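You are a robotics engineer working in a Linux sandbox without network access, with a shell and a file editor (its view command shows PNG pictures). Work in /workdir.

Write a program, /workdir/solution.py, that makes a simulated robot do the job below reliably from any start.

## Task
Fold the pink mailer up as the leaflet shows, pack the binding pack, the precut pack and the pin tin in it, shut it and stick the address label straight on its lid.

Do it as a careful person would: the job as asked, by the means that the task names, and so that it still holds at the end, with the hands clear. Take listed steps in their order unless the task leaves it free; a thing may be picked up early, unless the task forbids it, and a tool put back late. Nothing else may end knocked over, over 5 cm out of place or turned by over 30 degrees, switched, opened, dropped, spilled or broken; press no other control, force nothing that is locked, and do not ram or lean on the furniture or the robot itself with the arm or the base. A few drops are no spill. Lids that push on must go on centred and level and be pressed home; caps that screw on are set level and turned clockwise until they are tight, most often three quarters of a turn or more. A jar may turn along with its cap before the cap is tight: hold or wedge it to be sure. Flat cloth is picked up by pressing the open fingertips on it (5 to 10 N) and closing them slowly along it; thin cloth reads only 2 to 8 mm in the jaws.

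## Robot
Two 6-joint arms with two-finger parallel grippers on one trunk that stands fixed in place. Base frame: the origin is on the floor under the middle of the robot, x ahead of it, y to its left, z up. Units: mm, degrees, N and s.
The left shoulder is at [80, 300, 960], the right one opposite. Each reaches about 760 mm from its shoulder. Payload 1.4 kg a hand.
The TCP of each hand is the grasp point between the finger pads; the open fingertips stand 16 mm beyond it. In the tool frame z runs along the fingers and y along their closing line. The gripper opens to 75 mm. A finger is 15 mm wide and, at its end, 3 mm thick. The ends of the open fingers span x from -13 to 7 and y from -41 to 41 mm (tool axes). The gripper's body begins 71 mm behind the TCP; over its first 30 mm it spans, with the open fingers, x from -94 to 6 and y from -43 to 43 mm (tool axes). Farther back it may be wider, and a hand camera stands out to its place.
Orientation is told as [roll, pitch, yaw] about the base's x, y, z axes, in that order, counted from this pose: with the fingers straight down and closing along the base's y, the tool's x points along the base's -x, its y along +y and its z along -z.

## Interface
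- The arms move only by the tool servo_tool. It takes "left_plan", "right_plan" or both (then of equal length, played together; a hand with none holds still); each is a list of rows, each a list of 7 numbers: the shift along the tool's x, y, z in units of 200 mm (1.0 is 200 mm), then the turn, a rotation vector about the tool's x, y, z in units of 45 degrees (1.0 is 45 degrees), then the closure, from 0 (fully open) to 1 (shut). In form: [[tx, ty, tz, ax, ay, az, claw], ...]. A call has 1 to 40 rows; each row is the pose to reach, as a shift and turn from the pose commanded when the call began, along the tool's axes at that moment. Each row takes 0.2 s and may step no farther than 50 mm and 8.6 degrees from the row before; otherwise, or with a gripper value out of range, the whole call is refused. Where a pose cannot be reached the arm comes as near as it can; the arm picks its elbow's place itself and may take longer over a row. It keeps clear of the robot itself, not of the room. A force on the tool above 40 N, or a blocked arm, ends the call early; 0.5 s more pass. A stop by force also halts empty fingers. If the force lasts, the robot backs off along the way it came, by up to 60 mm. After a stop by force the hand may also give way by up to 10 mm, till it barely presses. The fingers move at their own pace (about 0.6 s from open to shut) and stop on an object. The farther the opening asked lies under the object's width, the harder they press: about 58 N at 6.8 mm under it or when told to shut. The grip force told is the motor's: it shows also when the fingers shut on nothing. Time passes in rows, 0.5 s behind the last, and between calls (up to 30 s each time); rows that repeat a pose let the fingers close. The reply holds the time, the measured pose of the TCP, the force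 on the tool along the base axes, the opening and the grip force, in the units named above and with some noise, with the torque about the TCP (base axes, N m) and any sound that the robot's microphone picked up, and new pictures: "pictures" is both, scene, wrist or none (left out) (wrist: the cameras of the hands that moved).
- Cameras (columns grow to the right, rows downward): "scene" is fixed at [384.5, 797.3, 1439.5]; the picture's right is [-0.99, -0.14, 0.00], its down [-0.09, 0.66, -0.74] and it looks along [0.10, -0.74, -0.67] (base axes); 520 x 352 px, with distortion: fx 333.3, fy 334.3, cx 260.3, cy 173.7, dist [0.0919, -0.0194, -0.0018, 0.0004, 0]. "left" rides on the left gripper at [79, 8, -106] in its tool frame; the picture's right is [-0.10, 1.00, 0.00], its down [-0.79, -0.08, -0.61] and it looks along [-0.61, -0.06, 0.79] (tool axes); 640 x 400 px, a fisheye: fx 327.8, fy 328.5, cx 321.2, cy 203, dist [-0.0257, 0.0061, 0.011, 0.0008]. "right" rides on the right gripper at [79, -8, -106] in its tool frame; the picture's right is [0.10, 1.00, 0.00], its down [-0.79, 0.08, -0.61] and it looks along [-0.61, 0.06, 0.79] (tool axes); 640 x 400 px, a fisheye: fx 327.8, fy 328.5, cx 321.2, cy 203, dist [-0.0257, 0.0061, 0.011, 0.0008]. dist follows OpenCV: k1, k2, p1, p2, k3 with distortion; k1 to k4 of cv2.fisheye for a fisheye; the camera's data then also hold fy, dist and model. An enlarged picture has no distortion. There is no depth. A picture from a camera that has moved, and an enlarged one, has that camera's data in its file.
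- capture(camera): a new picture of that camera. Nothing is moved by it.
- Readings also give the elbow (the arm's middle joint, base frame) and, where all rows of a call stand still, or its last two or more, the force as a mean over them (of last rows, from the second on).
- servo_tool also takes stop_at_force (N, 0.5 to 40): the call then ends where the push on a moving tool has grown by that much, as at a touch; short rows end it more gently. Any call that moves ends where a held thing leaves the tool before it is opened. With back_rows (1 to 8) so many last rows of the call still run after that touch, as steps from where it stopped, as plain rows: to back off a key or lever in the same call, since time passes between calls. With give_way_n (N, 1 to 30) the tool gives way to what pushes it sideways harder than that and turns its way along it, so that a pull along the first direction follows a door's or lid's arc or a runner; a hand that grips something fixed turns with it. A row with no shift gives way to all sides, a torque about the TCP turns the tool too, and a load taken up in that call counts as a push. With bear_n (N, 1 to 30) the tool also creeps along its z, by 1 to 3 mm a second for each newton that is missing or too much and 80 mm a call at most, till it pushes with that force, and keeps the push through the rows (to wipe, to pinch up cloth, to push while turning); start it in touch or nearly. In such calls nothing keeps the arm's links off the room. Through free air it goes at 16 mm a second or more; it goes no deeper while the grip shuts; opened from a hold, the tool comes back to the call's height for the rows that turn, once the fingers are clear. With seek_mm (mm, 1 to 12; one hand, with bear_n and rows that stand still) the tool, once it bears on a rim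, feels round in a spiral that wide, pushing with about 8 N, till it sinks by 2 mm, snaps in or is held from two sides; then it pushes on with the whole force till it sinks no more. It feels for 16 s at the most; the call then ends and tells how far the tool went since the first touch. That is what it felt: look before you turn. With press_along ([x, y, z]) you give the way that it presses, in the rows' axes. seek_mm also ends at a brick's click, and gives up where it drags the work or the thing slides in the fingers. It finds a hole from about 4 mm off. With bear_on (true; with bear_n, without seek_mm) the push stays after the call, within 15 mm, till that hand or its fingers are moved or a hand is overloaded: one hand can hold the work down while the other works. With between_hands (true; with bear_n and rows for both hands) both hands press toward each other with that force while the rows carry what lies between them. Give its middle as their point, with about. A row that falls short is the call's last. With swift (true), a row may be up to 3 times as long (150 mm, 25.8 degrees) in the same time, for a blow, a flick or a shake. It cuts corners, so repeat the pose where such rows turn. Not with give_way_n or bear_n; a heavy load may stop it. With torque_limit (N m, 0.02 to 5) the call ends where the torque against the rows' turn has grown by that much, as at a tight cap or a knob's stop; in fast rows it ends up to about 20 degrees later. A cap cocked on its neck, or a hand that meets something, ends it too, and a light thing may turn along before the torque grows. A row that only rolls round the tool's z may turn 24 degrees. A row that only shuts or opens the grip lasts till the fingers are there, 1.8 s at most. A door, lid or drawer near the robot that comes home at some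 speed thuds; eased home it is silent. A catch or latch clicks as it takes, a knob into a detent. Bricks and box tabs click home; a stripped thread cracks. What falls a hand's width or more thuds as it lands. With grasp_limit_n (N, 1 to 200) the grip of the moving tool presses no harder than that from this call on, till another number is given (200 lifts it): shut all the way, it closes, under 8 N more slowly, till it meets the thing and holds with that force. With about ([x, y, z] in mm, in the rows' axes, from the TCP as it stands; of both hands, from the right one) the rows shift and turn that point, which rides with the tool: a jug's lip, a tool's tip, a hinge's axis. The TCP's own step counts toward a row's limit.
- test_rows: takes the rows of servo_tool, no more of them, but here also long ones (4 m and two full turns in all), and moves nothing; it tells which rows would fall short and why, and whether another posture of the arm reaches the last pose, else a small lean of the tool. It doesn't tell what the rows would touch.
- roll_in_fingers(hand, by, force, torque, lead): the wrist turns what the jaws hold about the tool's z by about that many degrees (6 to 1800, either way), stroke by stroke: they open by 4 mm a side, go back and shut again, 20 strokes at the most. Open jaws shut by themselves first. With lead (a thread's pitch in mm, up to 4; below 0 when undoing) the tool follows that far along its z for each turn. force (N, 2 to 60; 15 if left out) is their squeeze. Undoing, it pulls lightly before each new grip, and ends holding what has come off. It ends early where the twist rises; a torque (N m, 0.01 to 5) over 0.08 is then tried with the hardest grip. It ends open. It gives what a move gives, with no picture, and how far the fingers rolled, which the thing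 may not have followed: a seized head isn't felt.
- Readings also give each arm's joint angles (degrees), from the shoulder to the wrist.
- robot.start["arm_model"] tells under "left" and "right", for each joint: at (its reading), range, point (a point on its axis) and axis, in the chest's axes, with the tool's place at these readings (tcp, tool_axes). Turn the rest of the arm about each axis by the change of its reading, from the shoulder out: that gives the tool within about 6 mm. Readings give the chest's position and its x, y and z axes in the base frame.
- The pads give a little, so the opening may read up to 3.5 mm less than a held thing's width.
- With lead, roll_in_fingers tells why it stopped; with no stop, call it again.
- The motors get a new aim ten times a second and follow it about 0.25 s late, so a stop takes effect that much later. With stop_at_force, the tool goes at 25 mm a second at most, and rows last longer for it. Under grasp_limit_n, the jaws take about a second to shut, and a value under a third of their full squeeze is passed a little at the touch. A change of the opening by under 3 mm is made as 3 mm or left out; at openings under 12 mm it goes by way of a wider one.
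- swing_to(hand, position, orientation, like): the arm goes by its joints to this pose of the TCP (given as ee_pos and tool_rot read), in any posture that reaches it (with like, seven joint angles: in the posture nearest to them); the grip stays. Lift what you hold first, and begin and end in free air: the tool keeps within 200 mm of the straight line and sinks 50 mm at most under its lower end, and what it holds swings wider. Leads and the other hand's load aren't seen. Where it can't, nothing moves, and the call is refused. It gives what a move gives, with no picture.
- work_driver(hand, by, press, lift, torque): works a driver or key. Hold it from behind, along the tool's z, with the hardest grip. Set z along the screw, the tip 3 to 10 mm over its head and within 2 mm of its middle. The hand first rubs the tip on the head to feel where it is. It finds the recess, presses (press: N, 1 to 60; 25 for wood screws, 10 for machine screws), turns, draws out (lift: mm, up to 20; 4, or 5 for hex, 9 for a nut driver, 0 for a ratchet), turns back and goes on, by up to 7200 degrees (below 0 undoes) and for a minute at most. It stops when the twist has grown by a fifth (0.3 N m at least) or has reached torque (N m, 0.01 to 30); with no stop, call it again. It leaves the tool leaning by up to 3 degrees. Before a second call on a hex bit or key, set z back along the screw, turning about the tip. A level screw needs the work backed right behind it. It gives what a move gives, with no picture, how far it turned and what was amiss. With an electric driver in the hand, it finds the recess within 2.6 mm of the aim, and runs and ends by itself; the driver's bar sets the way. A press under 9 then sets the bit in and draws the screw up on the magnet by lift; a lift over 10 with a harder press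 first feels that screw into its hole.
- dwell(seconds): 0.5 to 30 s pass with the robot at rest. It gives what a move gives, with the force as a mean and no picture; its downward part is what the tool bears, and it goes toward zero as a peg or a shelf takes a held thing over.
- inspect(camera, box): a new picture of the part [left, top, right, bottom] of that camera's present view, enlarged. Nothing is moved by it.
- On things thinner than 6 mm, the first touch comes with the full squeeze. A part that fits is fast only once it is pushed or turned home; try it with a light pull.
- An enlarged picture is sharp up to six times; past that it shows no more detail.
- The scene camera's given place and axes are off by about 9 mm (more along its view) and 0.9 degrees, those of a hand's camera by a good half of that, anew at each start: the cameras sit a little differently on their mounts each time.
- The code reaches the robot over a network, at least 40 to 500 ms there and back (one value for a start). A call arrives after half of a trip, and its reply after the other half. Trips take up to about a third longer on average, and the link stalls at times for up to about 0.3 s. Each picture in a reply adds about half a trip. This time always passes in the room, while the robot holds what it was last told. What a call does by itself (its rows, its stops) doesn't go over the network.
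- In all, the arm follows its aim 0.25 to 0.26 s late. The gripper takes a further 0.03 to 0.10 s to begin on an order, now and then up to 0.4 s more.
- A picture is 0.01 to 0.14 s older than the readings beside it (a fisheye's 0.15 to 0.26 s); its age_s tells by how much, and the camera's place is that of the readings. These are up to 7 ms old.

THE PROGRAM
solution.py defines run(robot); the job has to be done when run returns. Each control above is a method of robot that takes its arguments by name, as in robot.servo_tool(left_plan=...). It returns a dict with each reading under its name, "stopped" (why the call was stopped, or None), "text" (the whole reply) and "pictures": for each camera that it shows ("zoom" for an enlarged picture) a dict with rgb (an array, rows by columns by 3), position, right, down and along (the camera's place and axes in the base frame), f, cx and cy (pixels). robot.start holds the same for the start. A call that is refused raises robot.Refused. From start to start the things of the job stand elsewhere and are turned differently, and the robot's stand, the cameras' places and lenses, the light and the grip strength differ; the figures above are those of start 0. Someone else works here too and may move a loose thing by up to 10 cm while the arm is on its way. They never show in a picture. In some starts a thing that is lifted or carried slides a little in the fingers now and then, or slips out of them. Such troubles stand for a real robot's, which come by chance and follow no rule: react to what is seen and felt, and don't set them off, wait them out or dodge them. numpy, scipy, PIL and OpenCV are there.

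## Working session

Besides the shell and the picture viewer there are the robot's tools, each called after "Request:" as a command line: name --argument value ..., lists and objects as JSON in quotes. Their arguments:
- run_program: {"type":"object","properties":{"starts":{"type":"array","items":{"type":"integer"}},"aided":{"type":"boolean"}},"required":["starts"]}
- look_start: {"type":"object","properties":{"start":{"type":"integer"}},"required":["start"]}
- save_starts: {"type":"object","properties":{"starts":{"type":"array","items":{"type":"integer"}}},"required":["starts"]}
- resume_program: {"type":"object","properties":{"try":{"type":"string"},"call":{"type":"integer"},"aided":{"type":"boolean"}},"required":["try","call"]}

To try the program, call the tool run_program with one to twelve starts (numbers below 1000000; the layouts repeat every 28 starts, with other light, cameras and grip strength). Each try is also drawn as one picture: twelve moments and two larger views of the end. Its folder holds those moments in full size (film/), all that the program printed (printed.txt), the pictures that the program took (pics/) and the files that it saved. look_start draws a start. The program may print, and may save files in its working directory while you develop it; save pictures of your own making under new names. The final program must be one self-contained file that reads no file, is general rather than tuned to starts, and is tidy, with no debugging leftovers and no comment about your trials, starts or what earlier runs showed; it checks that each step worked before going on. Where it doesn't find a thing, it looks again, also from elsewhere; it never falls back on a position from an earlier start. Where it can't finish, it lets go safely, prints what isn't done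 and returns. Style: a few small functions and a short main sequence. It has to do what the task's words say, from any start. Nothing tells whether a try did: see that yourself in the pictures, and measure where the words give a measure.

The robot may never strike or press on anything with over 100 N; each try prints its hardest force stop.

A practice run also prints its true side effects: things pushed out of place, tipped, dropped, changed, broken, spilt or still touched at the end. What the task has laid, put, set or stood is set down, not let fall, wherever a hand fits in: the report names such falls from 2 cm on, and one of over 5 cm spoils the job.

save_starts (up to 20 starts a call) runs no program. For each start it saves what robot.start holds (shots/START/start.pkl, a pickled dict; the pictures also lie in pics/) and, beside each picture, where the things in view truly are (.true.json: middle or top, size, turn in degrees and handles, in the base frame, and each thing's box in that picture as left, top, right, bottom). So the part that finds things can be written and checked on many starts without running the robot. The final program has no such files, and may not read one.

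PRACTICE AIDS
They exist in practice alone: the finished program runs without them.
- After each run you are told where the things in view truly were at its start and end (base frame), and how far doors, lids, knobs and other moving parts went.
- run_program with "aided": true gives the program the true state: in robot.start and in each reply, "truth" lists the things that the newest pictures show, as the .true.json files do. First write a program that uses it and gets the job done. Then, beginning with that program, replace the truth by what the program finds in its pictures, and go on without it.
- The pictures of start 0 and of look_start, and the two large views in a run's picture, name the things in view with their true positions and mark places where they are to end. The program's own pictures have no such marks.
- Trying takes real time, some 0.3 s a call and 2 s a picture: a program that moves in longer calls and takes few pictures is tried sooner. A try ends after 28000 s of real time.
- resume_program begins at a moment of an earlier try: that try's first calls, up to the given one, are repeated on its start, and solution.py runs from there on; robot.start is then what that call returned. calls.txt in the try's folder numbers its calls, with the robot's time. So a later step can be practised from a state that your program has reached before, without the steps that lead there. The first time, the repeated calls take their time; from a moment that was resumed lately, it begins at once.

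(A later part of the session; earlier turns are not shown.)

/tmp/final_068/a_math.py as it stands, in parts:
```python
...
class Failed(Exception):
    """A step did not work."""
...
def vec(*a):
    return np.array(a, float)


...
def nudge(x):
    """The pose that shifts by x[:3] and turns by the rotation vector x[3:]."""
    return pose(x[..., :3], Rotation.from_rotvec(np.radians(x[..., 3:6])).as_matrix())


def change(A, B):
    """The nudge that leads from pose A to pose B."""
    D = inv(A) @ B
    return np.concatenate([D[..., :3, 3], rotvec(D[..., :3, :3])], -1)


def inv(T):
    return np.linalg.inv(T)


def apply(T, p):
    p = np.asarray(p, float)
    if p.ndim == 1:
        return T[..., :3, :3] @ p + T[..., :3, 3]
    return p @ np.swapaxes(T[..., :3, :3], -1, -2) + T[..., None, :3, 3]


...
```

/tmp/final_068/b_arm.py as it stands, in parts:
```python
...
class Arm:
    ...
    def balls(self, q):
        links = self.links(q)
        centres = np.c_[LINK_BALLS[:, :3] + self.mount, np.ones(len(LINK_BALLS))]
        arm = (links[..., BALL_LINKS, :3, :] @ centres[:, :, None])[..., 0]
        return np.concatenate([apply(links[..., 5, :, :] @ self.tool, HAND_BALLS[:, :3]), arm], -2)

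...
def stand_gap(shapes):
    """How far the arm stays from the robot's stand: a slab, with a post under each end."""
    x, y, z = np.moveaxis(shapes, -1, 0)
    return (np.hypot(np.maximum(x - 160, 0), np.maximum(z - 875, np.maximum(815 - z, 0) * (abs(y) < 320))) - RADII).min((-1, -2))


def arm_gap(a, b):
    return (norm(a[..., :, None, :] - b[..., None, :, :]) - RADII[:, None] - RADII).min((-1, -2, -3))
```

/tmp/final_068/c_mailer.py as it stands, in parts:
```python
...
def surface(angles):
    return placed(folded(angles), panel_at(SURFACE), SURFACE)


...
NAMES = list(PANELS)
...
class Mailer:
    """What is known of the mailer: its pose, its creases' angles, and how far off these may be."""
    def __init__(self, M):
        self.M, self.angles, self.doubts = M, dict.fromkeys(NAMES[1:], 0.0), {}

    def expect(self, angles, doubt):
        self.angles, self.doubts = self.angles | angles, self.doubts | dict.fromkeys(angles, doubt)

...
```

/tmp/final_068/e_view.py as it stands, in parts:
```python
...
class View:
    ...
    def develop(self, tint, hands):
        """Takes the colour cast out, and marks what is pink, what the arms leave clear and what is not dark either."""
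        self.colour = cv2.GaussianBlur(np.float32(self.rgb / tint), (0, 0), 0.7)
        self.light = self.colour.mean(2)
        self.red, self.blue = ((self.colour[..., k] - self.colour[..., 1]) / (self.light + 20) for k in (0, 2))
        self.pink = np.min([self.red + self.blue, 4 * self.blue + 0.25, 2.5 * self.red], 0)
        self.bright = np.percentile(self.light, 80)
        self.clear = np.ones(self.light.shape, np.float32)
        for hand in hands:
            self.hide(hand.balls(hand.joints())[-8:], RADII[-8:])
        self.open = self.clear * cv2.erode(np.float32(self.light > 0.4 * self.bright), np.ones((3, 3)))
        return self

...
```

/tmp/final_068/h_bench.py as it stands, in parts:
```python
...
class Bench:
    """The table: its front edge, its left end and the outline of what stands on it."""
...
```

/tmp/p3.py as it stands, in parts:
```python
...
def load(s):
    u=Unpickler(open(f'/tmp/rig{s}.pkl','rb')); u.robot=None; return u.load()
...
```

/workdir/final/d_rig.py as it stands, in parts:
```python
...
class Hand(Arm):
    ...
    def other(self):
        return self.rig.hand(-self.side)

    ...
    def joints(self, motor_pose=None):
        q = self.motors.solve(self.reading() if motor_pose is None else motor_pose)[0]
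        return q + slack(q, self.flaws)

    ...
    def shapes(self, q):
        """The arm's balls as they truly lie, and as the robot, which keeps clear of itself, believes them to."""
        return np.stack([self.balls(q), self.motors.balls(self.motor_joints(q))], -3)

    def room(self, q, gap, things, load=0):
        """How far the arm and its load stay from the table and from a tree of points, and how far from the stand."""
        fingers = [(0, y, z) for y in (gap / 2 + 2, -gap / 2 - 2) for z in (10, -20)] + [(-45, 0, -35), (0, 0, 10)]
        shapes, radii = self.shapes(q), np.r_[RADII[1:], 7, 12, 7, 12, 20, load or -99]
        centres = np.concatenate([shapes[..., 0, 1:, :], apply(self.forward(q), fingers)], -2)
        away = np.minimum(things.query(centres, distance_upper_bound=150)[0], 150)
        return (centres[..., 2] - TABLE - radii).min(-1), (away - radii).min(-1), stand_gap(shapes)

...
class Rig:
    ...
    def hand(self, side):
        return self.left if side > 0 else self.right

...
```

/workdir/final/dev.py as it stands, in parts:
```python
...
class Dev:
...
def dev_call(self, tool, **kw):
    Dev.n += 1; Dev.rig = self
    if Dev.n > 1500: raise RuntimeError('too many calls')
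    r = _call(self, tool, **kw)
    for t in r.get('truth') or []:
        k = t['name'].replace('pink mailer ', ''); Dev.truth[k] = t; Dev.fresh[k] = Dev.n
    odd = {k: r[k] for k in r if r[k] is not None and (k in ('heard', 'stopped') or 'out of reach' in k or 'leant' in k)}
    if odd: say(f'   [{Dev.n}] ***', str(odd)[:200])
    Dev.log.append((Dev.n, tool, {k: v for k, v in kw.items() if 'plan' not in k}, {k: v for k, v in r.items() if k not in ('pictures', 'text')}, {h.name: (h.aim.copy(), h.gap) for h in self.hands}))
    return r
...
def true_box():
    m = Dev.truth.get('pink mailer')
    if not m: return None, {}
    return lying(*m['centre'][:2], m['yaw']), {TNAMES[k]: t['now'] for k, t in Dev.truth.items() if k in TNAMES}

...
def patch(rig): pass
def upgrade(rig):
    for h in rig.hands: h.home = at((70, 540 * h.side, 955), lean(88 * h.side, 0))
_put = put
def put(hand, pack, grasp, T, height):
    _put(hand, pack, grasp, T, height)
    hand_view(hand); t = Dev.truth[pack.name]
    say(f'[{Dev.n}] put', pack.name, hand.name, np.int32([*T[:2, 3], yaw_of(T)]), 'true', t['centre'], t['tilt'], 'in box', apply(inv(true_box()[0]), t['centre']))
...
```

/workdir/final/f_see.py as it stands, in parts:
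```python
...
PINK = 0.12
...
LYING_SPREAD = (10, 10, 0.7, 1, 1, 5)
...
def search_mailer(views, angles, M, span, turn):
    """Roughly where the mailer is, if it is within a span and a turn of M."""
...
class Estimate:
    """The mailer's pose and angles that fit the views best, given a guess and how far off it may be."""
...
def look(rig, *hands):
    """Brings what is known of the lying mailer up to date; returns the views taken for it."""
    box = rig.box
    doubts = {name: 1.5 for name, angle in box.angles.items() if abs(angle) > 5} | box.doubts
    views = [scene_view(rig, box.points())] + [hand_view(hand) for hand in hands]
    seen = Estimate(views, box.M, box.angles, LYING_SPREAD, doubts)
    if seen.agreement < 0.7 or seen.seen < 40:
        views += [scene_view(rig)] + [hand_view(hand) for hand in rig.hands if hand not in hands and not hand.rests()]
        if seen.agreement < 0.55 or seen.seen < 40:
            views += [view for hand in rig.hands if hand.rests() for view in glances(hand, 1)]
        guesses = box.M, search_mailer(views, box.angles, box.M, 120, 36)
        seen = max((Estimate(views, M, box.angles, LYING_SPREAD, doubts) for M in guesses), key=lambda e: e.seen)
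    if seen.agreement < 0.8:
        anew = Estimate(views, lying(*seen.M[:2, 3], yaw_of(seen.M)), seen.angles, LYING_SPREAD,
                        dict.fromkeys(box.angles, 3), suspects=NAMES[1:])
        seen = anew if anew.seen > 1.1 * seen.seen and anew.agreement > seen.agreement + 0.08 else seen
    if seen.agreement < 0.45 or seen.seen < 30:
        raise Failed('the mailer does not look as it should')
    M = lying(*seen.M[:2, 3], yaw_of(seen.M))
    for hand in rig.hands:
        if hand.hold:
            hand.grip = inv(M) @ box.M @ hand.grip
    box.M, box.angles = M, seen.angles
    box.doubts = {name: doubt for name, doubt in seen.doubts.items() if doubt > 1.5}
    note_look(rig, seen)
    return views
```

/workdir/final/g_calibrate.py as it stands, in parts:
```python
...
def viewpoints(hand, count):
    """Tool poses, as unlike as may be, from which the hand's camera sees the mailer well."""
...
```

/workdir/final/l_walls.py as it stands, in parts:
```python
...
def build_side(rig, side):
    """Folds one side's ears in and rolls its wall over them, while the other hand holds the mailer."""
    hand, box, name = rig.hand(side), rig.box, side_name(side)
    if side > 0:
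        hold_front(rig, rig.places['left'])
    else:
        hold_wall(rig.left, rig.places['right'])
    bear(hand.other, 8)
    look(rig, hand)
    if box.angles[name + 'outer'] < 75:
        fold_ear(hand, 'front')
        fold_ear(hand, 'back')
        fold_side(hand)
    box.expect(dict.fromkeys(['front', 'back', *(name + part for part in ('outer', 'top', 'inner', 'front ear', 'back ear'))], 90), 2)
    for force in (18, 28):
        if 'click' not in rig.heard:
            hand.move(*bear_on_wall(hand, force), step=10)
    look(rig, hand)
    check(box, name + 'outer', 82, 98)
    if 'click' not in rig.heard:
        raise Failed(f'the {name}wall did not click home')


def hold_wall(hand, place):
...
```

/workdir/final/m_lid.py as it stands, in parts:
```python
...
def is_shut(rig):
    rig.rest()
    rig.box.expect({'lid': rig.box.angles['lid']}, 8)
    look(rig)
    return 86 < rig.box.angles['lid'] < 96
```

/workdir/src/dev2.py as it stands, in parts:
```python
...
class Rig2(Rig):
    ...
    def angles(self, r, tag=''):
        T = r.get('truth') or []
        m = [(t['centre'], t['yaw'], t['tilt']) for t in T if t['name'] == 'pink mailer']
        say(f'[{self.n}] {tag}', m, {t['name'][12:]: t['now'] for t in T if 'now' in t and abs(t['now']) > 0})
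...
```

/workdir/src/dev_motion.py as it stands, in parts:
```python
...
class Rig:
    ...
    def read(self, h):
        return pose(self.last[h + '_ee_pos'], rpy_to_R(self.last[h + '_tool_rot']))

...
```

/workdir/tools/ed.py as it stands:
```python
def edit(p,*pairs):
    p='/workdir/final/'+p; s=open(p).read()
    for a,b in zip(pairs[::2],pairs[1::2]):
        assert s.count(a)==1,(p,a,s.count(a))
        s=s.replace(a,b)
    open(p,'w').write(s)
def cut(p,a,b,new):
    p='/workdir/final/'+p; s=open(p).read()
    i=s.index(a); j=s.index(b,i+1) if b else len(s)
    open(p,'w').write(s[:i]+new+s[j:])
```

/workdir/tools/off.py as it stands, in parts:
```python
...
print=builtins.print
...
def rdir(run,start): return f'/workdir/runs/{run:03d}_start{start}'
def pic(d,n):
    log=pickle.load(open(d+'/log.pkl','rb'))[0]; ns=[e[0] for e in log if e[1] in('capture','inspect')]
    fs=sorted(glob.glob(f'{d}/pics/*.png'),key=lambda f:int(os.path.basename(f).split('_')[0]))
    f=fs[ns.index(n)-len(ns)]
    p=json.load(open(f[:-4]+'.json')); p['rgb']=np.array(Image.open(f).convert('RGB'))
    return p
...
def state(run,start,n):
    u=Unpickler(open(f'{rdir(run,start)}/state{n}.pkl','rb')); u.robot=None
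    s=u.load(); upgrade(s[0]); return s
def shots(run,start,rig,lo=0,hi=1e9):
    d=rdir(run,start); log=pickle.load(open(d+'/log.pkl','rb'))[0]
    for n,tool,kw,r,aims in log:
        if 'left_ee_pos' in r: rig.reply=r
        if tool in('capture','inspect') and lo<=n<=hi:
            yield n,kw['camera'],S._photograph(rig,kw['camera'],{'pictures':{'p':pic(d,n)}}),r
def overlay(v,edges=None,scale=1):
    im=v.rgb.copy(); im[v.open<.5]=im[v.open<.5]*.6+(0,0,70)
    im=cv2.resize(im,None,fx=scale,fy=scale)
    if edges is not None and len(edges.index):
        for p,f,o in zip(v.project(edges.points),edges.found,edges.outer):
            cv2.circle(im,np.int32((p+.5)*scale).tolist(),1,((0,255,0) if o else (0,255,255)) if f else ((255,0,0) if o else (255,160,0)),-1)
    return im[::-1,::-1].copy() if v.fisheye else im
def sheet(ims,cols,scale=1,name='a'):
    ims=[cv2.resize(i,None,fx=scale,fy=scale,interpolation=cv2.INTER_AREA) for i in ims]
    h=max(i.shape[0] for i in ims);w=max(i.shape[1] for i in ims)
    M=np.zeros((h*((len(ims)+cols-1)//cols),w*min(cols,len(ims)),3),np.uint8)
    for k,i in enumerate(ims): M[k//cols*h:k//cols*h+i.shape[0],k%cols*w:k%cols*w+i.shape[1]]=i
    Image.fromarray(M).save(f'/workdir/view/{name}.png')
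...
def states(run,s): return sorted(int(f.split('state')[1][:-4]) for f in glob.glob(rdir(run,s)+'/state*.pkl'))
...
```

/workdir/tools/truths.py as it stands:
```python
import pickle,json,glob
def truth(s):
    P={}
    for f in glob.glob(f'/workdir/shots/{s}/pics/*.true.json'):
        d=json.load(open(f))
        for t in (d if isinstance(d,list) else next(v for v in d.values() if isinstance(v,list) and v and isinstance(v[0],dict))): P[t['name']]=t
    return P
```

```bash
cd /workdir && cat final/g_calibrate.py final/h_bench.py
```

```text
# ---------------------------------------------------------------- calibrating on the flat blank

FLAW_SPREAD = np.repeat([3, 3, 0.7, 1], [6, 3, 3, 6])
SPREADS = np.r_[FLAW_SPREAD, FLAW_SPREAD, 12, 12, 25, 1, 1, 1, 5, 1, 1]
SIGHTING_NOISE = np.diag(np.repeat([0.6, 0.15], 3) ** 2)
FLAT = Mailer(EYE).angles


def mailer_in(view, angles, M, span, turn):
    return Estimate([view], search_mailer([view], angles, M, span, turn), angles, np.repeat([25, 5], 3), {}, 20)


def sight_blank(rig, view, hand):
    """Notes how the blank lies before a camera."""
    seen = mailer_in(view, FLAT, rig.box.M, 45, 8)
    if seen.seen > 60 and seen.agreement > 0.7:
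        weights = np.linalg.cholesky(inv(seen.covariance + SIGHTING_NOISE)).T
        q = hand.motor_joints(hand.joints()) if hand else np.zeros(6)
        rig.sightings.append((hand.side if hand else 0, q, inv(view.T) @ seen.M, weights))
        fit_flaws(rig)


def fit_flaws(rig):
    """Finds the flaws of arms, cameras and trunk, and the blank's place, that explain the sightings."""
    sides, q, seen, weights = map(np.array, zip(*rig.sightings))

    def adopt(x):
        rig.left.flaws, rig.right.flaws, rig.scene_flaws, rig.trunk_flaws, place = np.split(x, (18, 36, 42, 45))
        rig.left.trunk = rig.right.trunk = pose(960 * UP) @ nudge(np.r_[0, 0, rig.trunk_flaws, 0]) @ pose(-960 * UP)
        rig.box.M = lying(*place)

    def misfit(x):
        adopt(x)
        cameras = np.tile(rig.scene.T @ nudge(rig.scene_flaws), (len(q), 1, 1))
        for hand in rig.hands:
            own = q[sides == hand.side]
            cameras[sides == hand.side] = hand.forward(own + slack(own, hand.flaws)) @ hand.camera @ nudge(hand.flaws[6:12])
        return np.r_[(weights @ change(seen, inv(cameras) @ rig.box.M)[..., None]).ravel(), x[:45] / SPREADS]

    start = np.r_[rig.left.flaws, rig.right.flaws, rig.scene_flaws, rig.trunk_flaws, rig.box.M[:2, 3], yaw_of(rig.box.M)]
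    adopt(least_squares(misfit, start, loss='soft_l1', f_scale=2, max_nfev=8).x)


def viewpoints(hand, count):
    """Tool poses, as unlike as may be, from which the hand's camera sees the mailer well."""
    def some(low, high):
        return chance.uniform(low, high, 3000)

    chance = np.random.default_rng(0)
    R = lean(hand.side * some(-130, 40), some(0, 55), some(-110, 110))
    targets = apply(hand.rig.box.M, np.c_[some(-60, 60), some(0, 110), some(0, 0)])
    T = at(targets - (R @ hand.camera[:3, 2]) * some(240, 380)[:, None], R, hand.camera[:3, 3])
    q, margin = hand.solve(T)
    shapes = hand.shapes(q)
    balls = shapes[:, 0]
    good = (margin > 10) & ((balls[..., 2] - RADII).min(1) > TABLE + 105) & (balls[..., 0].max(1) < 590)
    good &= (stand_gap(shapes) > 40) & (arm_gap(shapes, hand.other.shapes(hand.other.joints())) > 60)
    good &= ((R @ hand.camera[:3, 2])[:, 2] < -0.6) & (abs(balls[:, :12, 1]).max(1) < 400)
    good &= hand.room(q, 75, cKDTree(hand.rig.box.points()))[1] > 50
    T, q = T[good], q[good] * (1.5, 2, 1.5, 1, 1, 0.7)
    chosen = [norm(q - q.mean(0)).argmin()] if good.any() else []
    while len(chosen) < min(count, len(q)):
        chosen.append(norm(q[:, None] - q[chosen]).min(1).argmax())
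    tour = chosen[:1]
    while len(tour) < len(chosen):
        tour.append(min(set(chosen) - set(tour), key=lambda k: norm(q[k] - q[tour[-1]])))
    return T[tour]


def glances(hand, count):
    """Views of the mailer from a free hand, one after another; then the hand goes to its rest."""
    for T in viewpoints(hand, count):
        hand.travel(T, 75)
        yield hand_view(hand)
    hand.rest()


def overviews(rig):
    """Views of the whole table, one after another: from the scene camera, then from the hands held high."""
    yield scene_view(rig)
    for hand in rig.hands:
        for x, y, towards in ((330, 300, 0), (330, 330, -80), (350, 90, 40)):
            hand.travel(at((x, y * hand.side, 955), lean(towards * hand.side, 0)), 75)
            yield hand_view(hand)
        hand.rest()


def find_mailer(rig, angles, agreement):
    """Looks for the mailer all over the table; returns its pose."""
    for view in overviews(rig):
        seen = max((mailer_in(view, angles, lying(440, 40, yaw), 280, 20) for yaw in range(0, 360, 45)),
                   key=lambda e: e.seen * e.agreement ** 2)
        if seen.seen > 160 * agreement and seen.agreement > agreement:
            heart = apply(seen.M, HEART)
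            heart += (heart - view.T[:3, 3]) * (heart[2] - TABLE) / (view.T[2, 3] - heart[2])
            return lying(*heart[:2], yaw_of(seen.M)) @ pose(-HEART)
    raise Failed('the mailer was not found')


def calibrate(rig, count=12):
    """Looks at the flat blank from many postures, to learn where the hands and cameras truly are."""
    for _ in range(3):
        rig.rest()
        rig.box, rig.sightings = Mailer(find_mailer(rig, FLAT, 0.75)), []
        rig.rest()
        sight_blank(rig, scene_view(rig, rig.box.points()), None)
        for hand in rig.hands:
            for view in glances(hand, count):
                sight_blank(rig, view, hand)
        again = Estimate([scene_view(rig, rig.box.points())], rig.box.M, FLAT, (1, 1, 0.5, 0.1, 0.1, 0.3), {}, 5)
        if again.agreement > 0.6 and len(rig.sightings) > 1.5 * count:
            return
    raise Failed('the hands could not be calibrated on the blank')


# ---------------------------------------------------------------- seeing the table and the packs

CELL = 4


def level(xs, ys, z=TABLE):
    """A grid of points at one height, with a row for each x."""
    return grid(xs, ys, [z]).reshape(len(xs), len(ys), 3)


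def front_edge(views, xs, ys, slopes):
    """The line x = a + b y along which the light table gives way to the dark floor."""
    drop, points = 0, level(xs, ys)
    for view in views:
        on, off = (view.plan(view.light, points + d * X) for d in (1.5, -1.5))
        bare = view.plan(view.open * (view.pink < PINK), points + 6 * X) * (view.plan(view.open, points - 6 * X) < 0.1)
        drop = drop + bare * (off > 0) * np.maximum(on - off, 0) / view.bright
    rows = np.clip(np.arange(len(xs))[:, None] + np.rint(slopes[:, None, None] * ys).astype(int), 0, len(xs) - 1)
    scores = cv2.GaussianBlur(drop[rows, np.arange(len(ys))].sum(2), (5, 1), 1)
    slope, x = np.unravel_index(scores.argmax(), scores.shape)
    return vec(xs[x], slopes[slope])


def plain(view, points):
    """Whether the view shows bare table or flat card at the points."""
    colour = cv2.blur(view.plan(view.colour, points), (2, 2))
    contrast = cv2.morphologyEx(colour, cv2.MORPH_GRADIENT, np.ones((3, 3))).max(2) / (colour.mean(2) + 20)
    good = (contrast < 0.09) & (view.plan(view.open, points) > 0.9) & (view.plan(view.blue, points) > -0.45)
    return cv2.erode(np.uint8(good), np.ones((3, 3))) > 0


class Bench:
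    """The table: its front edge, its left end and the outline of what stands on it."""

    def __init__(self, views, loose):
        self.edge = front_edge(views, np.arange(150, 420), np.arange(-400, 400, 5), np.linspace(-0.05, 0.05, 21))
        self.frame = lying(self.edge[0], 0, -np.degrees(self.edge[1]))
        self.end = self.find_end(views)
        cells = apply(self.frame, level(np.arange(50, 560, CELL), np.arange(-600, 680, CELL), 0))
        taken = ~np.any([plain(view, cells) for view in views], 0) & (abs(self.inside(cells)[1]) > 24)
        taken &= cKDTree(loose[:, :2]).query(cells[..., :2])[0] > 22
        self.feet = cells[cv2.erode(np.uint8(taken), np.ones((3, 3))) > 0]
        self.tree = cKDTree(self.feet[:, :2])

    def find_end(self, views):
        """The dark seam between the table and the bench beside it."""
        ys = np.arange(180, 620, 2)
        points, seam = apply(self.frame, level(np.arange(20, 380, 10), ys, 0)), 0
        for view in views:
            light = [view.plan(view.light, points + d * Y) for d in (0, 12, -12)]
            seam = seam + np.clip((np.minimum(*light[1:]) - light[0]) / view.bright, 0, 0.4).sum(0)
        return ys[seam.argmax()]

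    def inside(self, points):
        """How far the points lie from the table's front edge and from its left end."""
        local = apply(inv(self.frame), points)
        return local[..., 0], self.end - local[..., 1]

    def room(self, points):
        return np.minimum(self.tree.query(points[..., :2], distance_upper_bound=100)[0], 100)

    def points(self):
        return np.vstack([self.feet[k::7] + height * UP for k, height in enumerate((15, 35, 55, 75))])


class Pack:
    """One of the things to pack: its size, a test for its hue and, once seen, its pose."""

    def __init__(self, name, size, hue, coloured_sides, side, slot, across, rake):
        self.name, self.size, self.hue, self.T = name, vec(*size), hue, None
        self.side, self.slot, self.across, self.rake = side, slot, across, rake
        self.corners = grid((-0.47, 0.47), (-0.46, 0.46), (0.9, 0.3) if coloured_sides else (1,)) * size

    def shows(self, view):
        return np.float32(self.hue(view)) * view.clear

    def points(self):
        return apply(self.T, grid(*[np.linspace(-0.5, 0.5, 5)] * 2, (0.8,)) * self.size)

    def width(self, grasp):
        return abs(grasp[..., :2, 1]) @ self.size[:2]

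    def find(self, views, centre, span):
        """Looks for the pack within a span of the centre; returns whether the views show it."""
        points = level(*(np.arange(c - s, c + s, CELL) for c, s in zip(centre, span)), TABLE + 14)
        share = sum(cv2.blur(view.plan(self.shows(view), points), (17, 17)) for view in views)
        return share.max() > 0.12 and self.measure(views, points.reshape(-1, 3)[share.argmax()])

    def measure(self, views, spot):
        """Fits the pack's outline to that of its colour near a spot; returns whether it fits."""
        ways = rot(UP, np.arange(0, 360, 15))[:, 0]
        points = level(*(np.arange(c - 70, c + 70) for c in spot[:2]), TABLE + self.size[2])
        eyes, extents = [], []
        for view in views:
            mask = cv2.morphologyEx(view.plan(self.shows(view), points), cv2.MORPH_OPEN, np.ones((3, 3))) > 0.5
            if mask.sum() > 300:
                eyes.append(view.T[:3, 3])
                extents.append((points[mask] @ ways.T).max(0))
        if not eyes:
            return False
        eyes = np.array(eyes)[:, None]

        def misfit(x):
            corners = apply(lying(*x), self.corners)
            seen = eyes + (corners - eyes) * (points[0, 0, 2] - eyes[..., 2:]) / (corners - eyes)[..., 2:]
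            return ((seen @ ways.T).max(1) - extents).ravel()

        fit = min((least_squares(misfit, (*spot[:2], yaw), loss='soft_l1', f_scale=1.5) for yaw in range(0, 180, 30)),
                  key=lambda result: result.cost)
        miss = np.percentile(abs(fit.fun).reshape(len(eyes), -1), 80, 1).min()
        if miss < 7:
            before = 0 if self.T is None else yaw_of(self.T)
            self.T = lying(*fit.x[:2], before + wrapped(fit.x[2] - before, 90 if self.size[0] == self.size[1] else 180))
        return miss < 7


def is_blue(view):
    return (view.blue > 0.2) & (view.red < 0.03)


def is_yellow(view):
    return (view.blue < -0.45) & (view.red > 0.05) & (view.red < -view.blue)


def is_teal(view):
    return (view.red < -0.17) & (view.blue < 0.12)


def new_packs():
    """The packs, each with its hand, its slot (u, v, the hand's heading), the headings to take it at and the rake."""
    return [Pack('binding pack', (80, 40, 16), is_blue, True, -1, (8, 4, 90), (0, 180), 20),
            Pack('pin tin', (60, 36, 16), is_yellow, True, 1, (52.5, 2, 0), (90, 270), 26),
            Pack('precut pack', (52, 52, 17), is_teal, False, 1, (-46.5, 2, 0), (0, 90, 180, 270), 10)]


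def find_pack(rig, pack, views=()):
    """Looks for a pack all over the table: in these views, then in new ones."""
    def found(views):
        return pack.find(views, (490, 60), (290, 570))

    if not (views and found(views)) and not any(found([view]) for view in overviews(rig)):
        raise Failed(f'the {pack.name} was not found')


def survey(rig):
    views = list(overviews(rig))
    for pack in rig.packs:
        find_pack(rig, pack, views)
    rig.bench = Bench(views, np.vstack([thing.points() for thing in (rig.box, *rig.packs)]))
```

```bash
cd /workdir && cat > /tmp/m1.py <<'E'
import sys; sys.path.insert(0,'/workdir/tools')
from off import *
import tracemalloc
rig=state(69,20,675)[0]; S.Dev.rig=rig
vs=[(n,c,v) for n,c,v,r in shots(69,20,rig,690,703)]
print([(n,c,v.rgb.shape) for n,c,v in vs])
views=[v for n,c,v in vs]
box=rig.box; box.angles['lid']=12
tracemalloc.start()
def T(tag):
    print(tag, tracemalloc.get_traced_memory()[1]//2**20, resource.getrusage(0).ru_maxrss//1024, round(time.process_time(),1)); tracemalloc.reset_peak()
doubts = {name: 1.5 for name, angle in box.angles.items() if abs(angle) > 5} | {'lid':4}
e=Estimate(views,box.M,box.angles,LYING_SPREAD,doubts); T('est')
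M=search_mailer(views,box.angles,box.M,120,36); T('search')
e=Estimate(views,box.M,box.angles,LYING_SPREAD,dict.fromkeys(box.angles,3),suspects=NAMES[1:]); T('anew')
E
python3 /tmp/m1.py; grep -n "mem=" runs/068_start*/out.txt | awk -F'mem=' '{print $2}' | sort -n | tail -3; cat final/j_plan.py
```

```text
[(698, 'scene', (353, 520, 3)), (700, 'right', (400, 640, 3)), (701, 'scene', (352, 520, 3)), (703, 'left', (400, 640, 3))]
est 1 176 1.6
search 7 180 1.9
anew 2 180 10.7
312
312
312


# ---------------------------------------------------------------- choosing where to work

NOTHING = cKDTree([(0, 0, 0)])


def ease(hand, T, gap, things):
    """How well a hand can take up these poses: 1 is with room to spare, below 0 is not at all."""
    q, margin = hand.solve(T)
    _, room, stand = hand.room(q, gap, things)
    return np.min([margin / 10, room / 15, stand / 20], 0)


class Stage:
    """A piece of work: the mailer's usual place for it, its shapes, and the poses that both hands take up together."""

    def __init__(self, usual, shapes, pairs, rule=None):
        self.usual, self.rule = vec(*usual), rule or supported
        self.outline = np.vstack([placed(folded(angles), RIM_PANEL[::4], RIM[::4]) for angles in shapes])
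        self.pairs = pairs

    def ease(self, rig, M):
        things = cKDTree(rig.bench.points())
        room = rig.bench.room(apply(M, self.outline)) + np.maximum(self.outline[:, 2] - 90, 0)
        scores = [self.rule(rig.bench, M), (room.min(-1) - 8) / 20 - (room < 8).sum(-1) / 10]
        for pair in self.pairs:
            poses = [(hand, M @ T) for hand, T in zip(rig.hands, pair) if T is not None]
            scores += [ease(hand, T, 30, things) for hand, T in poses]
            if len(poses) == 2:
                scores.append(arm_gap(*(hand.shapes(hand.solve(T)[0]) for hand, T in poses)) / 20)
        return np.min(scores, 0)

    def place(self, rig):
        best = self.usual
        for steps, counts in (((14, 40, 8), (8, 4, 2)), ((4, 14, 3), (2, 2, 2))) * 2:
            tries = best + steps * grid(*(range(-n, n + 1) for n in counts))
            scores = np.concatenate([self.ease(rig, lying(*part.T)) for part in np.array_split(tries, 4)])
            best = tries[(np.minimum(scores, 1.2) - norm((tries - self.usual) / (900, 1500, 150))).argmax()]
        return lying(*best)

    def space(self, rig, M):
        """Points of the mailer and the hands that come low over the table."""
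        points = [apply(M, self.outline), apply(M, surface(FLAT)[abs(SURFACE[:, 1]) < 60])]
        for hand, T in ((h, T) for pair in self.pairs for h, T in zip(rig.hands, pair) if T is not None):
            points.append(hand.balls(hand.solve(M @ T)[0]) - np.outer(RADII, UP))
        points = np.vstack(points)
        return points[points[:, 2] < TABLE + 35]


def supported(bench, M):
    """The mailer's floor lies on the table."""
    front, left = bench.inside(apply(M, grid((-70, 70), (-58, 58), [0])))
    return np.minimum(front, left).min(-1) / 10


def overhanging(bench, M):
    """The left wall's corner hangs over the table's edge, far enough to tip the blank by."""
    return np.minimum(1.4 - abs(bench.inside(apply(M, CORNER))[0] + 24) / 7, 1.6 - abs(yaw_of(inv(bench.frame) @ M) - 13) / 5)


def side_stage(side, usual, holder, shape):
    stops = [ear_stop(side, wall, shape, angle)[0] for wall in ('front', 'back') for angle in (0, 150)]
    stops += [backed(stops[0], 50), backed(stops[2], 50), beside_wall(side, 150, 12), wall_grip(side, 12)]
    stops += [roll_stop(side, *key)[0] for key in ROLL_KEYS[2:7]]
    return Stage(usual, [shape], [(T, holder)[::side] for T in stops])


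def lid_stage(usual):
    forward, upright, clamp = open_box(15), open_box(-8, 70), tuck_clamp(-8, 70)

    def wrapping(name, angles):
        return [flap_entry(name, angles)[0][0], flap_stop(name, angles, 0)[0], flap_stop(name, angles, 150)[0]]

    pairs = [(lifted(slot(pack), height), None)[::pack.side] for pack in new_packs() for height in (0, 100)]
    pairs += [(backed(lid_clamp(-42), 30), None)] + [(lid_clamp(15), T) for T in wrapping('tuck', forward)]
    pairs += [(lid_clamp(-8), T) for T in wrapping('right wing', upright)] + [(T, clamp) for T in wrapping('left wing', upright)]
    pairs += [(None, lifted(hook_stop(-8, 70, 18)[0], 25))]
    pairs += [(label_press(0, 25), pose((0, -way, LID)) @ label_stop(roll, 13)) for roll in (90, -90) for way in (0, 22)]
    return Stage(usual, [open_box(-42)], pairs)


def stages():
    walls = {'front': 88, 'back': 88, 'lid': -40}
    left_wall = {'left ' + name: 90 for name in ('front ear', 'back ear', 'outer', 'top', 'inner')}
    held, raised = hanging(1)
    return {
        'front': Stage((460, 20, 13), [FLAT], [(None, under_front(-45, 30)), (None, under_front(-20))]
                       + [(FLOOR_PRESS, front_stop(angle)[0]) for angle in (20, 90, 140)] + [(None, FIRST_GRIP)], overhanging),
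        'back': Stage((405, 10, -62), [{'front': 88}],
                      [(backed(raised @ lid_grip(0, 0), way), held @ FRONT_GRIP) for way in (0, 90)]
                      + [(lid_grip(*key), FRONT_GRIP) for key in BACK_FOLD[::2]]),
        'left': side_stage(1, (450, 50, -72), FRONT_GRIP, walls),
        'right': side_stage(-1, (450, -20, -104), wall_grip(1), walls | left_wall),
        'lid': lid_stage((425, -40, -77))}


STAGES = stages()


def plan(rig):
    survey(rig)
    rig.places = {name: stage.place(rig) for name, stage in STAGES.items()}
```

```bash
cd /workdir && cat > /tmp/m2.py <<'E'
import sys; sys.path.insert(0,'/workdir/tools')
from off import *
ims=[]
for run,s,n0,lo in ((69,20,802,840),(68,4,None,0),(68,6,None,0),(68,13,None,0)):
    st=states(run,s)
    n=[n for n in st if state(run,s,n)[1]==(16 if run>68 else 14)][0]
    rig,k,n,S.Dev.truth,_=state(run,s,n); S.Dev.rig=rig
    box=rig.box; M,A=true_box(); 
    for m,c,v,r in shots(run,s,rig,n-3,n+1):
        if c!='scene': continue
        ang={k:90. for k in NAMES[1:]}
        out=[]
        for lid in (90,):
            e=Estimate([v],box.M,ang|{'lid':lid},LYING_SPREAD,{'lid':8})
            out+=[(round(e.angles['lid'],1),e.seen,round(e.agreement,2),change(box.M,e.M))]
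        print(run,s,m,A['lid'],round(box.angles['lid']),out)
        ims.append(overlay(v,e.edges[0]))
sheet(ims[::2][:4],2)
E
python3 /tmp/m2.py
```

```text
69 20 879 91.0 87 [(np.float64(89.6), np.int64(68), np.float64(0.88), array([-7.46, -3.82,  0.15,  0.33, -0.3 ,  0.3 ]))]
69 20 880 91.0 87 [(np.float64(88.9), np.int64(71), np.float64(0.88), array([-7.42, -3.89,  0.15,  0.31, -0.35,  0.24]))]
68 4 843 90.9 91 [(np.float64(89.7), np.int64(86), np.float64(0.93), array([-0.  , -1.12, -0.04,  0.25, -0.22, -0.06]))]
68 6 841 90.9 93 [(np.float64(92.0), np.int64(80), np.float64(0.82), array([ 0.81,  1.33,  0.1 , -0.6 , -0.12, -0.21]))]
68 13 872 90.9 89 [(np.float64(88.1), np.int64(87), np.float64(0.9), array([-6.63, -0.32, -0.15, -0.18, -0.13,  0.  ]))]
```

View /workdir/view/a.png

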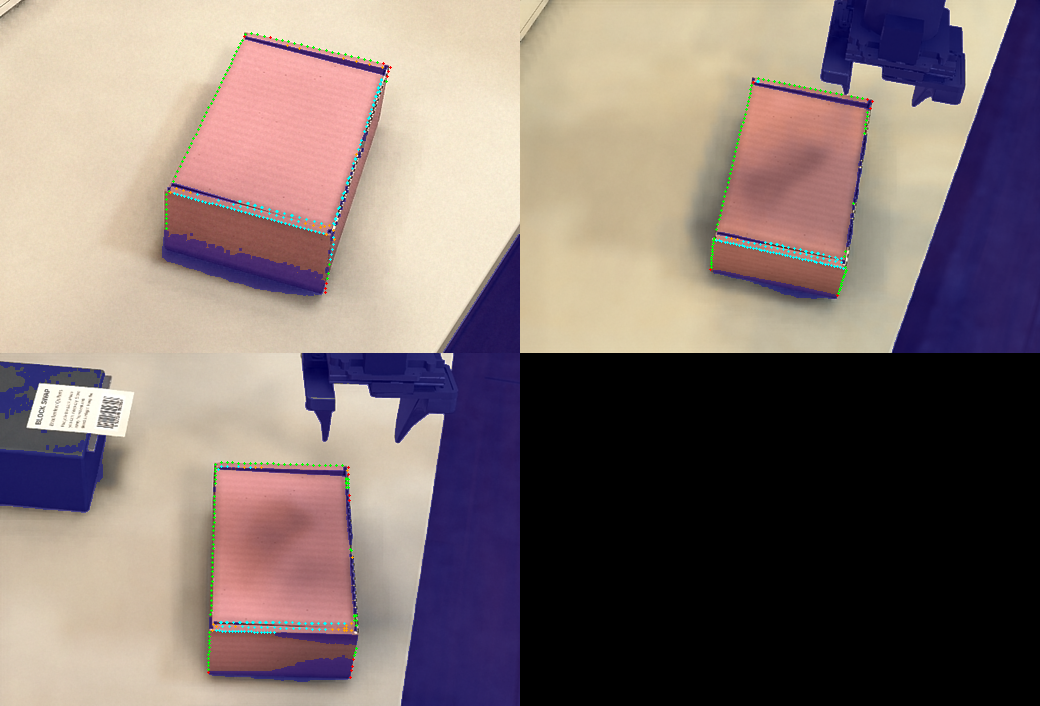

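```bash
cd /workdir && cat > /tmp/e1.py <<'E'
exec(open('tools/ed.py').read())
edit('c_mailer.py',
"""        self.M, self.angles, self.doubts = M, dict.fromkeys(NAMES[1:], 0.0), {}
""","""        self.M, self.angles, self.doubts, self.free = M, dict.fromkeys(NAMES[1:], 0.0), {}, NAMES[1:]
""",
"""    def points(self):
        return apply(self.M, surface(self.angles))
""","""    def lock(self, names):
        self.angles, self.free = self.angles | dict.fromkeys(names, 90.0), [name for name in self.free if name not in names]

    def points(self):
        return apply(self.M, surface(self.angles))
""")
edit('f_see.py',
"""    doubts = {name: 1.5 for name, angle in box.angles.items() if abs(angle) > 5} | box.doubts
""","""    doubts = {name: box.doubts.get(name, 1.5) for name in box.free if name in box.doubts or abs(box.angles[name]) > 5}
""",
"""                        dict.fromkeys(box.angles, 3), suspects=NAMES[1:])""","""                        dict.fromkeys(box.free, 3), suspects=box.free)""")
edit('l_walls.py',
"""    box.expect(dict.fromkeys(['front', 'back', *(name + part for part in ('outer', 'top', 'inner', 'front ear', 'back ear'))], 90), 2)
""","""    creases = [name + part for part in ('outer', 'top', 'inner', 'front ear', 'back ear')]
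    box.expect(dict.fromkeys(['front', 'back', *creases], 90), 2)
""",
"""        raise Failed(f'the {name}wall did not click home')
""","""        raise Failed(f'the {name}wall did not click home')
    box.lock(creases + ['front', 'back'] * (side < 0))
""")
edit('g_calibrate.py',
"""    good &= (stand_gap(shapes) > 40) & (arm_gap(shapes, hand.other.shapes(hand.other.joints())) > 60)
    good &= ((R @ hand.camera[:3, 2])[:, 2] < -0.6) & (abs(balls[:, :12, 1]).max(1) < 400)
    good &= hand.room(q, 75, cKDTree(hand.rig.box.points()))[1] > 50
""","""    good &= (stand_gap(shapes) > 40) & ((R @ hand.camera[:3, 2])[:, 2] < -0.6) & (abs(balls[:, :12, 1]).max(1) < 400)
    good &= hand.room(q, 75, cKDTree(hand.rig.box.points()))[1] > 50
    good[good] = arm_gap(shapes[good], hand.other.shapes(hand.other.joints())) > 60
""")
edit('dev.py',"""def upgrade(rig):
""","""def upgrade(rig):
    if rig.box and not hasattr(rig.box, 'free'):
        rig.box.free = NAMES[1:]
        for side in ('left ', 'right '):
            if rig.box.angles[side + 'inner'] > 75: rig.box.lock([side + p for p in ('outer', 'top', 'inner', 'front ear', 'back ear')] + ['front', 'back'] * (side == 'right '))
""")
E
python3 /tmp/e1.py; tools/b.sh exp/f0.py
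cat > /tmp/m3.py <<'E'
import sys; sys.path.insert(0,'/workdir/tools')
from off import *
# scene-only and hand-only pose errors, for variants of the dark mask
def variant(v,k):
    lit=v.light>0.4*v.bright
    if k==1: lit|=(v.light>0.2*v.bright)&(v.pink>PINK)
    if k==2: lit=v.light>0.3*v.bright
    if k==3: lit|=(v.light>0.2*v.bright)&(v.red>0.25)
    v.open=v.clear*cv2.erode(np.float32(lit),np.ones((3,3)))
res={}
ims=[]
for run,s in ((69,20),(68,4),(68,6),(68,13),(68,16),(68,1)):
    st=states(run,s); rows=[]
    rig0=[state(run,s,n) for n in st]
    first=[r for r in rig0 if r[0].box.angles['right inner']>75][0]
    rig=first[0]; S.Dev.rig=rig
    for m,c,v,r in list(shots(run,s,rig,first[2]))[::3]:
        for t in r.get('truth') or []: pass
    log=pickle.load(open(rdir(run,s)+'/log.pkl','rb'))[0]
    truths={}; cur={}
    for n,tool,kw,r,aims in log:
        for t in r.get('truth') or []: cur[t['name'].replace('pink mailer ','')]=t
        truths[n]=dict(cur)
    S.Dev.truth=first[3]; G=rig.box.M@inv(true_box()[0])
    for m,c,v,r in shots(run,s,rig,first[2]):
        if c!='scene': continue
        S.Dev.truth=first[3]|truths[m]; M,A=true_box(); M=G@M
        if S.Dev.truth['pink mailer']['tilt']>0: continue
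        ang=rig.box.angles|A
        row=[]
        for k in range(4):
            variant(v,k); e=Estimate([v],M@nudge(vec(3,-3,0,0,0,1)),ang,LYING_SPREAD,{'lid':4})
            row.append([*change(M,e.M)[[0,1,5]],e.angles['lid']-ang['lid'],e.seen,e.agreement])
            if ang['lid']>85 and k==1: im=overlay(v,e.edges[0])
        rows.append(row)
    if s in(20,4,6,13): ims.append(im)
    rows=np.array(rows)
    print(run,s,len(rows))
    for k in range(4): print('  ',k,'mean',rows[:,k].mean(0),'sd',rows[:,k,:4].std(0))
sheet(ims,2)
E
python3 /tmp/m3.py
```

```text
69 20 32
   0 mean [-1.04 -0.15 -0.52  0.71 71.38  0.84] sd [1.39 0.88 0.45 1.4 ]
   1 mean [-1.31 -0.17 -0.5  -0.18 86.    0.89] sd [1.43 0.9  0.44 1.03]
   2 mean [-1.21 -0.17 -0.52  0.1  88.34  0.85] sd [1.41 0.89 0.44 1.1 ]
   3 mean [-1.32 -0.16 -0.48 -0.19 79.91  0.87] sd [1.45 0.91 0.44 1.12]
68 4 48
   0 mean [ 0.18  0.81  0.3  -0.51 77.17  0.78] sd [1.7  1.14 0.37 1.11]
   1 mean [-0.45  0.91  0.23 -0.54 98.73  0.85] sd [0.51 0.9  0.34 1.13]
   2 mean [ -0.38   0.84   0.22  -0.56 103.85   0.8 ] sd [0.54 1.29 0.43 1.15]
   3 mean [-0.33  0.91  0.26 -0.5  83.81  0.86] sd [0.6  1.07 0.32 1.16]
68 6 46
   0 mean [-2.05  0.48 -0.61 -0.26 73.89  0.78] sd [1.07 1.37 0.77 1.89]
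   1 mean [-2.21  0.89 -0.67 -0.13 94.28  0.84] sd [0.79 1.57 0.34 2.18]
   2 mean [-2.25  0.59 -0.72 -0.31 98.72  0.79] sd [0.76 1.33 0.37 1.98]
   3 mean [-2.28  0.54 -0.73 -0.15 84.35  0.83] sd [0.82 1.19 0.41 2.16]
68 13 29
   0 mean [-1.59  1.48 -0.06 -0.34 87.03  0.82] sd [0.74 1.41 0.8  1.83]
   1 mean [ -1.86   1.41  -0.18  -0.77 131.93   0.9 ] sd [0.36 0.66 0.19 1.6 ]
   2 mean [ -1.8    1.17  -0.22  -0.43 134.55   0.89] sd [0.41 0.75 0.28 1.69]
   3 mean [ -1.76   1.5   -0.17  -0.61 101.03   0.9 ] sd [0.5  0.76 0.25 1.75]
68 16 72
   0 mean [-0.04  0.07  0.12 -0.08 65.81  0.81] sd [0.99 0.6  0.42 0.49]
   1 mean [  0.09  -0.12   0.05  -0.12 111.9    0.9 ] sd [0.65 0.54 0.33 0.52]
   2 mean [  0.11  -0.15   0.04  -0.17 112.72   0.87] sd [0.8  0.6  0.31 0.53]
   3 mean [ 0.15  0.05  0.04 -0.06 72.68  0.85] sd [0.95 0.75 0.36 0.59]
68 1 32
   0 mean [-1.08  0.9   0.32 -0.21 84.03  0.6 ] sd [1.31 1.76 0.89 0.99]
   1 mean [ -1.44   1.05   0.48  -0.17 111.53   0.71] sd [0.44 1.98 0.51 1.03]
   2 mean [ -1.45   1.08   0.52  -0.39 113.97   0.71] sd [0.4  1.75 0.34 1.29]
   3 mean [-1.59  1.23  0.48 -0.22 97.53  0.67] sd [0.69 2.23 0.96 1.25]
```

```bash
cd /workdir && cat > /tmp/m4.py <<'E'
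import sys; sys.path.insert(0,'/workdir/tools')
from off import *
def variant(v,k):
    lit=v.light>0.4*v.bright
    if k==1: lit|=(v.light>0.2*v.bright)&(v.pink>PINK)
    v.open=v.clear*cv2.erode(np.float32(lit),np.ones((3,3)))
for run,s in ((68,4),(68,6),(68,13),(68,16),(68,1),(68,14),(68,2),(68,23),(68,20)):
    st=states(run,s); rows=[]
    first=state(run,s,st[1]); rig=first[0]; S.Dev.rig=rig
    log=pickle.load(open(rdir(run,s)+'/log.pkl','rb'))[0]
    truths={}; cur={}
    for n,tool,kw,r,aims in log:
        for t in r.get('truth') or []: cur[t['name'].replace('pink mailer ','')]=t
        truths[n]=dict(cur)
    S.Dev.truth=first[3]; G=rig.box.M@inv(true_box()[0])
    for i,(m,c,v,r) in enumerate(shots(run,s,rig,first[2])):
        if i%2 and c=='scene': continue
        S.Dev.truth=first[3]|truths[m]; M,A=true_box(); M=G@M
        if S.Dev.truth['pink mailer']['tilt']>0: continue
        ang=rig.box.angles|A
        row=[]
        for k in range(2):
            variant(v,k); e=Estimate([v],M@nudge(vec(3,-3,0,0,0,1)),ang,LYING_SPREAD,{'lid':4})
            row.append([*change(M,e.M)[[0,1,5]],e.seen,e.agreement,c=='scene',ang['right inner']>70])
        if row[0][3]>25: rows.append(row)
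    rows=np.array(rows)
    for sc,late in ((1,0),(0,0),(0,1)):
        R=rows[(rows[:,0,5]==sc)&(rows[:,0,6]==late)]
        if len(R): print(s,'scene' if sc else 'hand ','late ' if late else 'early',len(R),*[f'| sd {R[:,k,:3].std(0)} n {R[:,k,3].mean():.0f} a {R[:,k,4].mean():.2f}' for k in range(2)])
E
time python3 /tmp/m4.py
```

```text
4 scene early 15 | sd [0.87 0.71 0.29] n 174 a 0.90 | sd [0.88 0.66 0.28] n 188 a 0.88
4 hand  early 20 | sd [1.88 1.18 0.64] n 129 a 0.85 | sd [1.87 1.2  0.61] n 136 a 0.84
4 hand  late  34 | sd [1.84 2.07 1.18] n 60 a 0.67 | sd [1.59 1.41 0.76] n 73 a 0.73
6 scene early 15 | sd [1.   0.5  0.42] n 161 a 0.91 | sd [1.06 0.53 0.42] n 170 a 0.92
6 hand  early 22 | sd [2.54 1.77 0.6 ] n 141 a 0.89 | sd [2.3  1.82 0.59] n 146 a 0.89
6 hand  late  35 | sd [1.76 1.93 1.26] n 74 a 0.71 | sd [2.79 1.25 0.62] n 90 a 0.76
13 scene early 15 | sd [0.51 1.08 0.32] n 144 a 0.85 | sd [0.83 1.05 0.3 ] n 157 a 0.83
13 hand  early 20 | sd [2.5  3.01 0.5 ] n 119 a 0.87 | sd [2.49 3.07 0.48] n 124 a 0.84
13 hand  late  25 | sd [2.57 1.5  0.38] n 67 a 0.72 | sd [2.69 1.44 0.3 ] n 86 a 0.81
16 scene early 15 | sd [1.62 0.75 0.35] n 140 a 0.89 | sd [1.42 0.77 0.34] n 157 a 0.90
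16 hand  early 22 | sd [2.75 3.15 0.74] n 114 a 0.88 | sd [1.92 1.71 0.54] n 122 a 0.86
16 hand  late  40 | sd [1.49 0.89 0.59] n 63 a 0.81 | sd [1.01 0.86 0.4 ] n 72 a 0.82
1 scene early 14 | sd [0.71 0.97 0.22] n 171 a 0.88 | sd [0.83 0.94 0.23] n 185 a 0.89
1 hand  early 21 | sd [2.5  3.15 0.57] n 127 a 0.89 | sd [2.51 3.18 0.55] n 135 a 0.89
1 hand  late  15 | sd [2.86 0.92 0.41] n 69 a 0.76 | sd [2.68 1.16 0.39] n 87 a 0.85
14 scene early 20 | sd [0.88 0.72 0.3 ] n 158 a 0.91 | sd [1.07 0.72 0.29] n 192 a 0.92
14 hand  early 20 | sd [2.15 1.87 0.63] n 142 a 0.88 | sd [2.23 1.89 0.65] n 147 a 0.88
2 scene early 21 | sd [0.73 0.76 0.28] n 132 a 0.87 | sd [0.81 0.74 0.28] n 149 a 0.88
2 hand  early 27 | sd [1.8  1.49 0.53] n 113 a 0.84 | sd [1.81 1.43 0.54] n 127 a 0.85
23 scene early 12 | sd [1.15 0.65 0.18] n 154 a 0.85 | sd [0.65 0.61 0.19] n 159 a 0.84
23 hand  early 22 | sd [2.9  1.43 0.42] n 123 a 0.84 | sd [3.05 1.46 0.43] n 129 a 0.81
20 scene early 14 | sd [0.72 0.92 0.29] n 168 a 0.90 | sd [0.76 0.92 0.31] n 177 a 0.90
20 hand  early 25 | sd [2.24 1.77 0.51] n 122 a 0.89 | sd [2.12 1.77 0.53] n 126 a 0.87
20 hand  late  12 | sd [1.06 1.43 0.7 ] n 66 a 0.69 | sd [1.39 1.44 0.7 ] n 83 a 0.79
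real	4m19.423s
user	4m6.350s
sys	0m1.698s
```

```bash
cd /workdir && cat > /tmp/e1.py <<'E'
exec(open('tools/ed.py').read())
edit('e_view.py',
"""        self.open = self.clear * cv2.erode(np.float32(self.light > 0.4 * self.bright), np.ones((3, 3)))
""","""        lit = self.light > np.where(self.pink > PINK, 0.2, 0.4) * self.bright
        self.open = self.clear * cv2.erode(np.float32(lit), np.ones((3, 3)))
""")
edit('m_lid.py',"return 86 < rig.box.angles['lid'] < 96","return 85 < rig.box.angles['lid'] < 98")
E
python3 /tmp/e1.py; tools/b.sh exp/f0.py
cat > /tmp/b1.py <<'E'
import sys; sys.path.insert(0,'/workdir/tools')
from off import *
for s in (1,14,20,4,13,25):
    st=states(68,s); rig=state(68,s,st[1])[0]; S.Dev.rig=rig
    views=[v for n,c,v,r in shots(68,s,rig,st[0]+1,st[1])][:7]
    b=Bench(views,np.vstack([t.points() for t in (rig.box,*rig.packs)]))
    print(s,len(views),b.edge,rig.bench.edge,b.end,rig.bench.end,len(b.feet),len(rig.bench.feet), len(viewpoints(rig.left,12)))
E
python3 /tmp/b1.py
```

```text
1 7 [201.    -0.01] [201.    -0.01] 320 320 3510 3510 12
14 7 [254.    -0.04] [254.    -0.04] 426 426 3214 3214 12
20 7 [251.    -0.03] [251.    -0.03] 328 328 3280 3280 12
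4 7 [304.     0.01] [304.     0.01] 320 320 2759 2759 12
13 7 [310.   0.] [310.   0.] 468 468 3540 3540 12
25 7 [346.   0.] [346.   0.] 476 476 3946 3946 12
```

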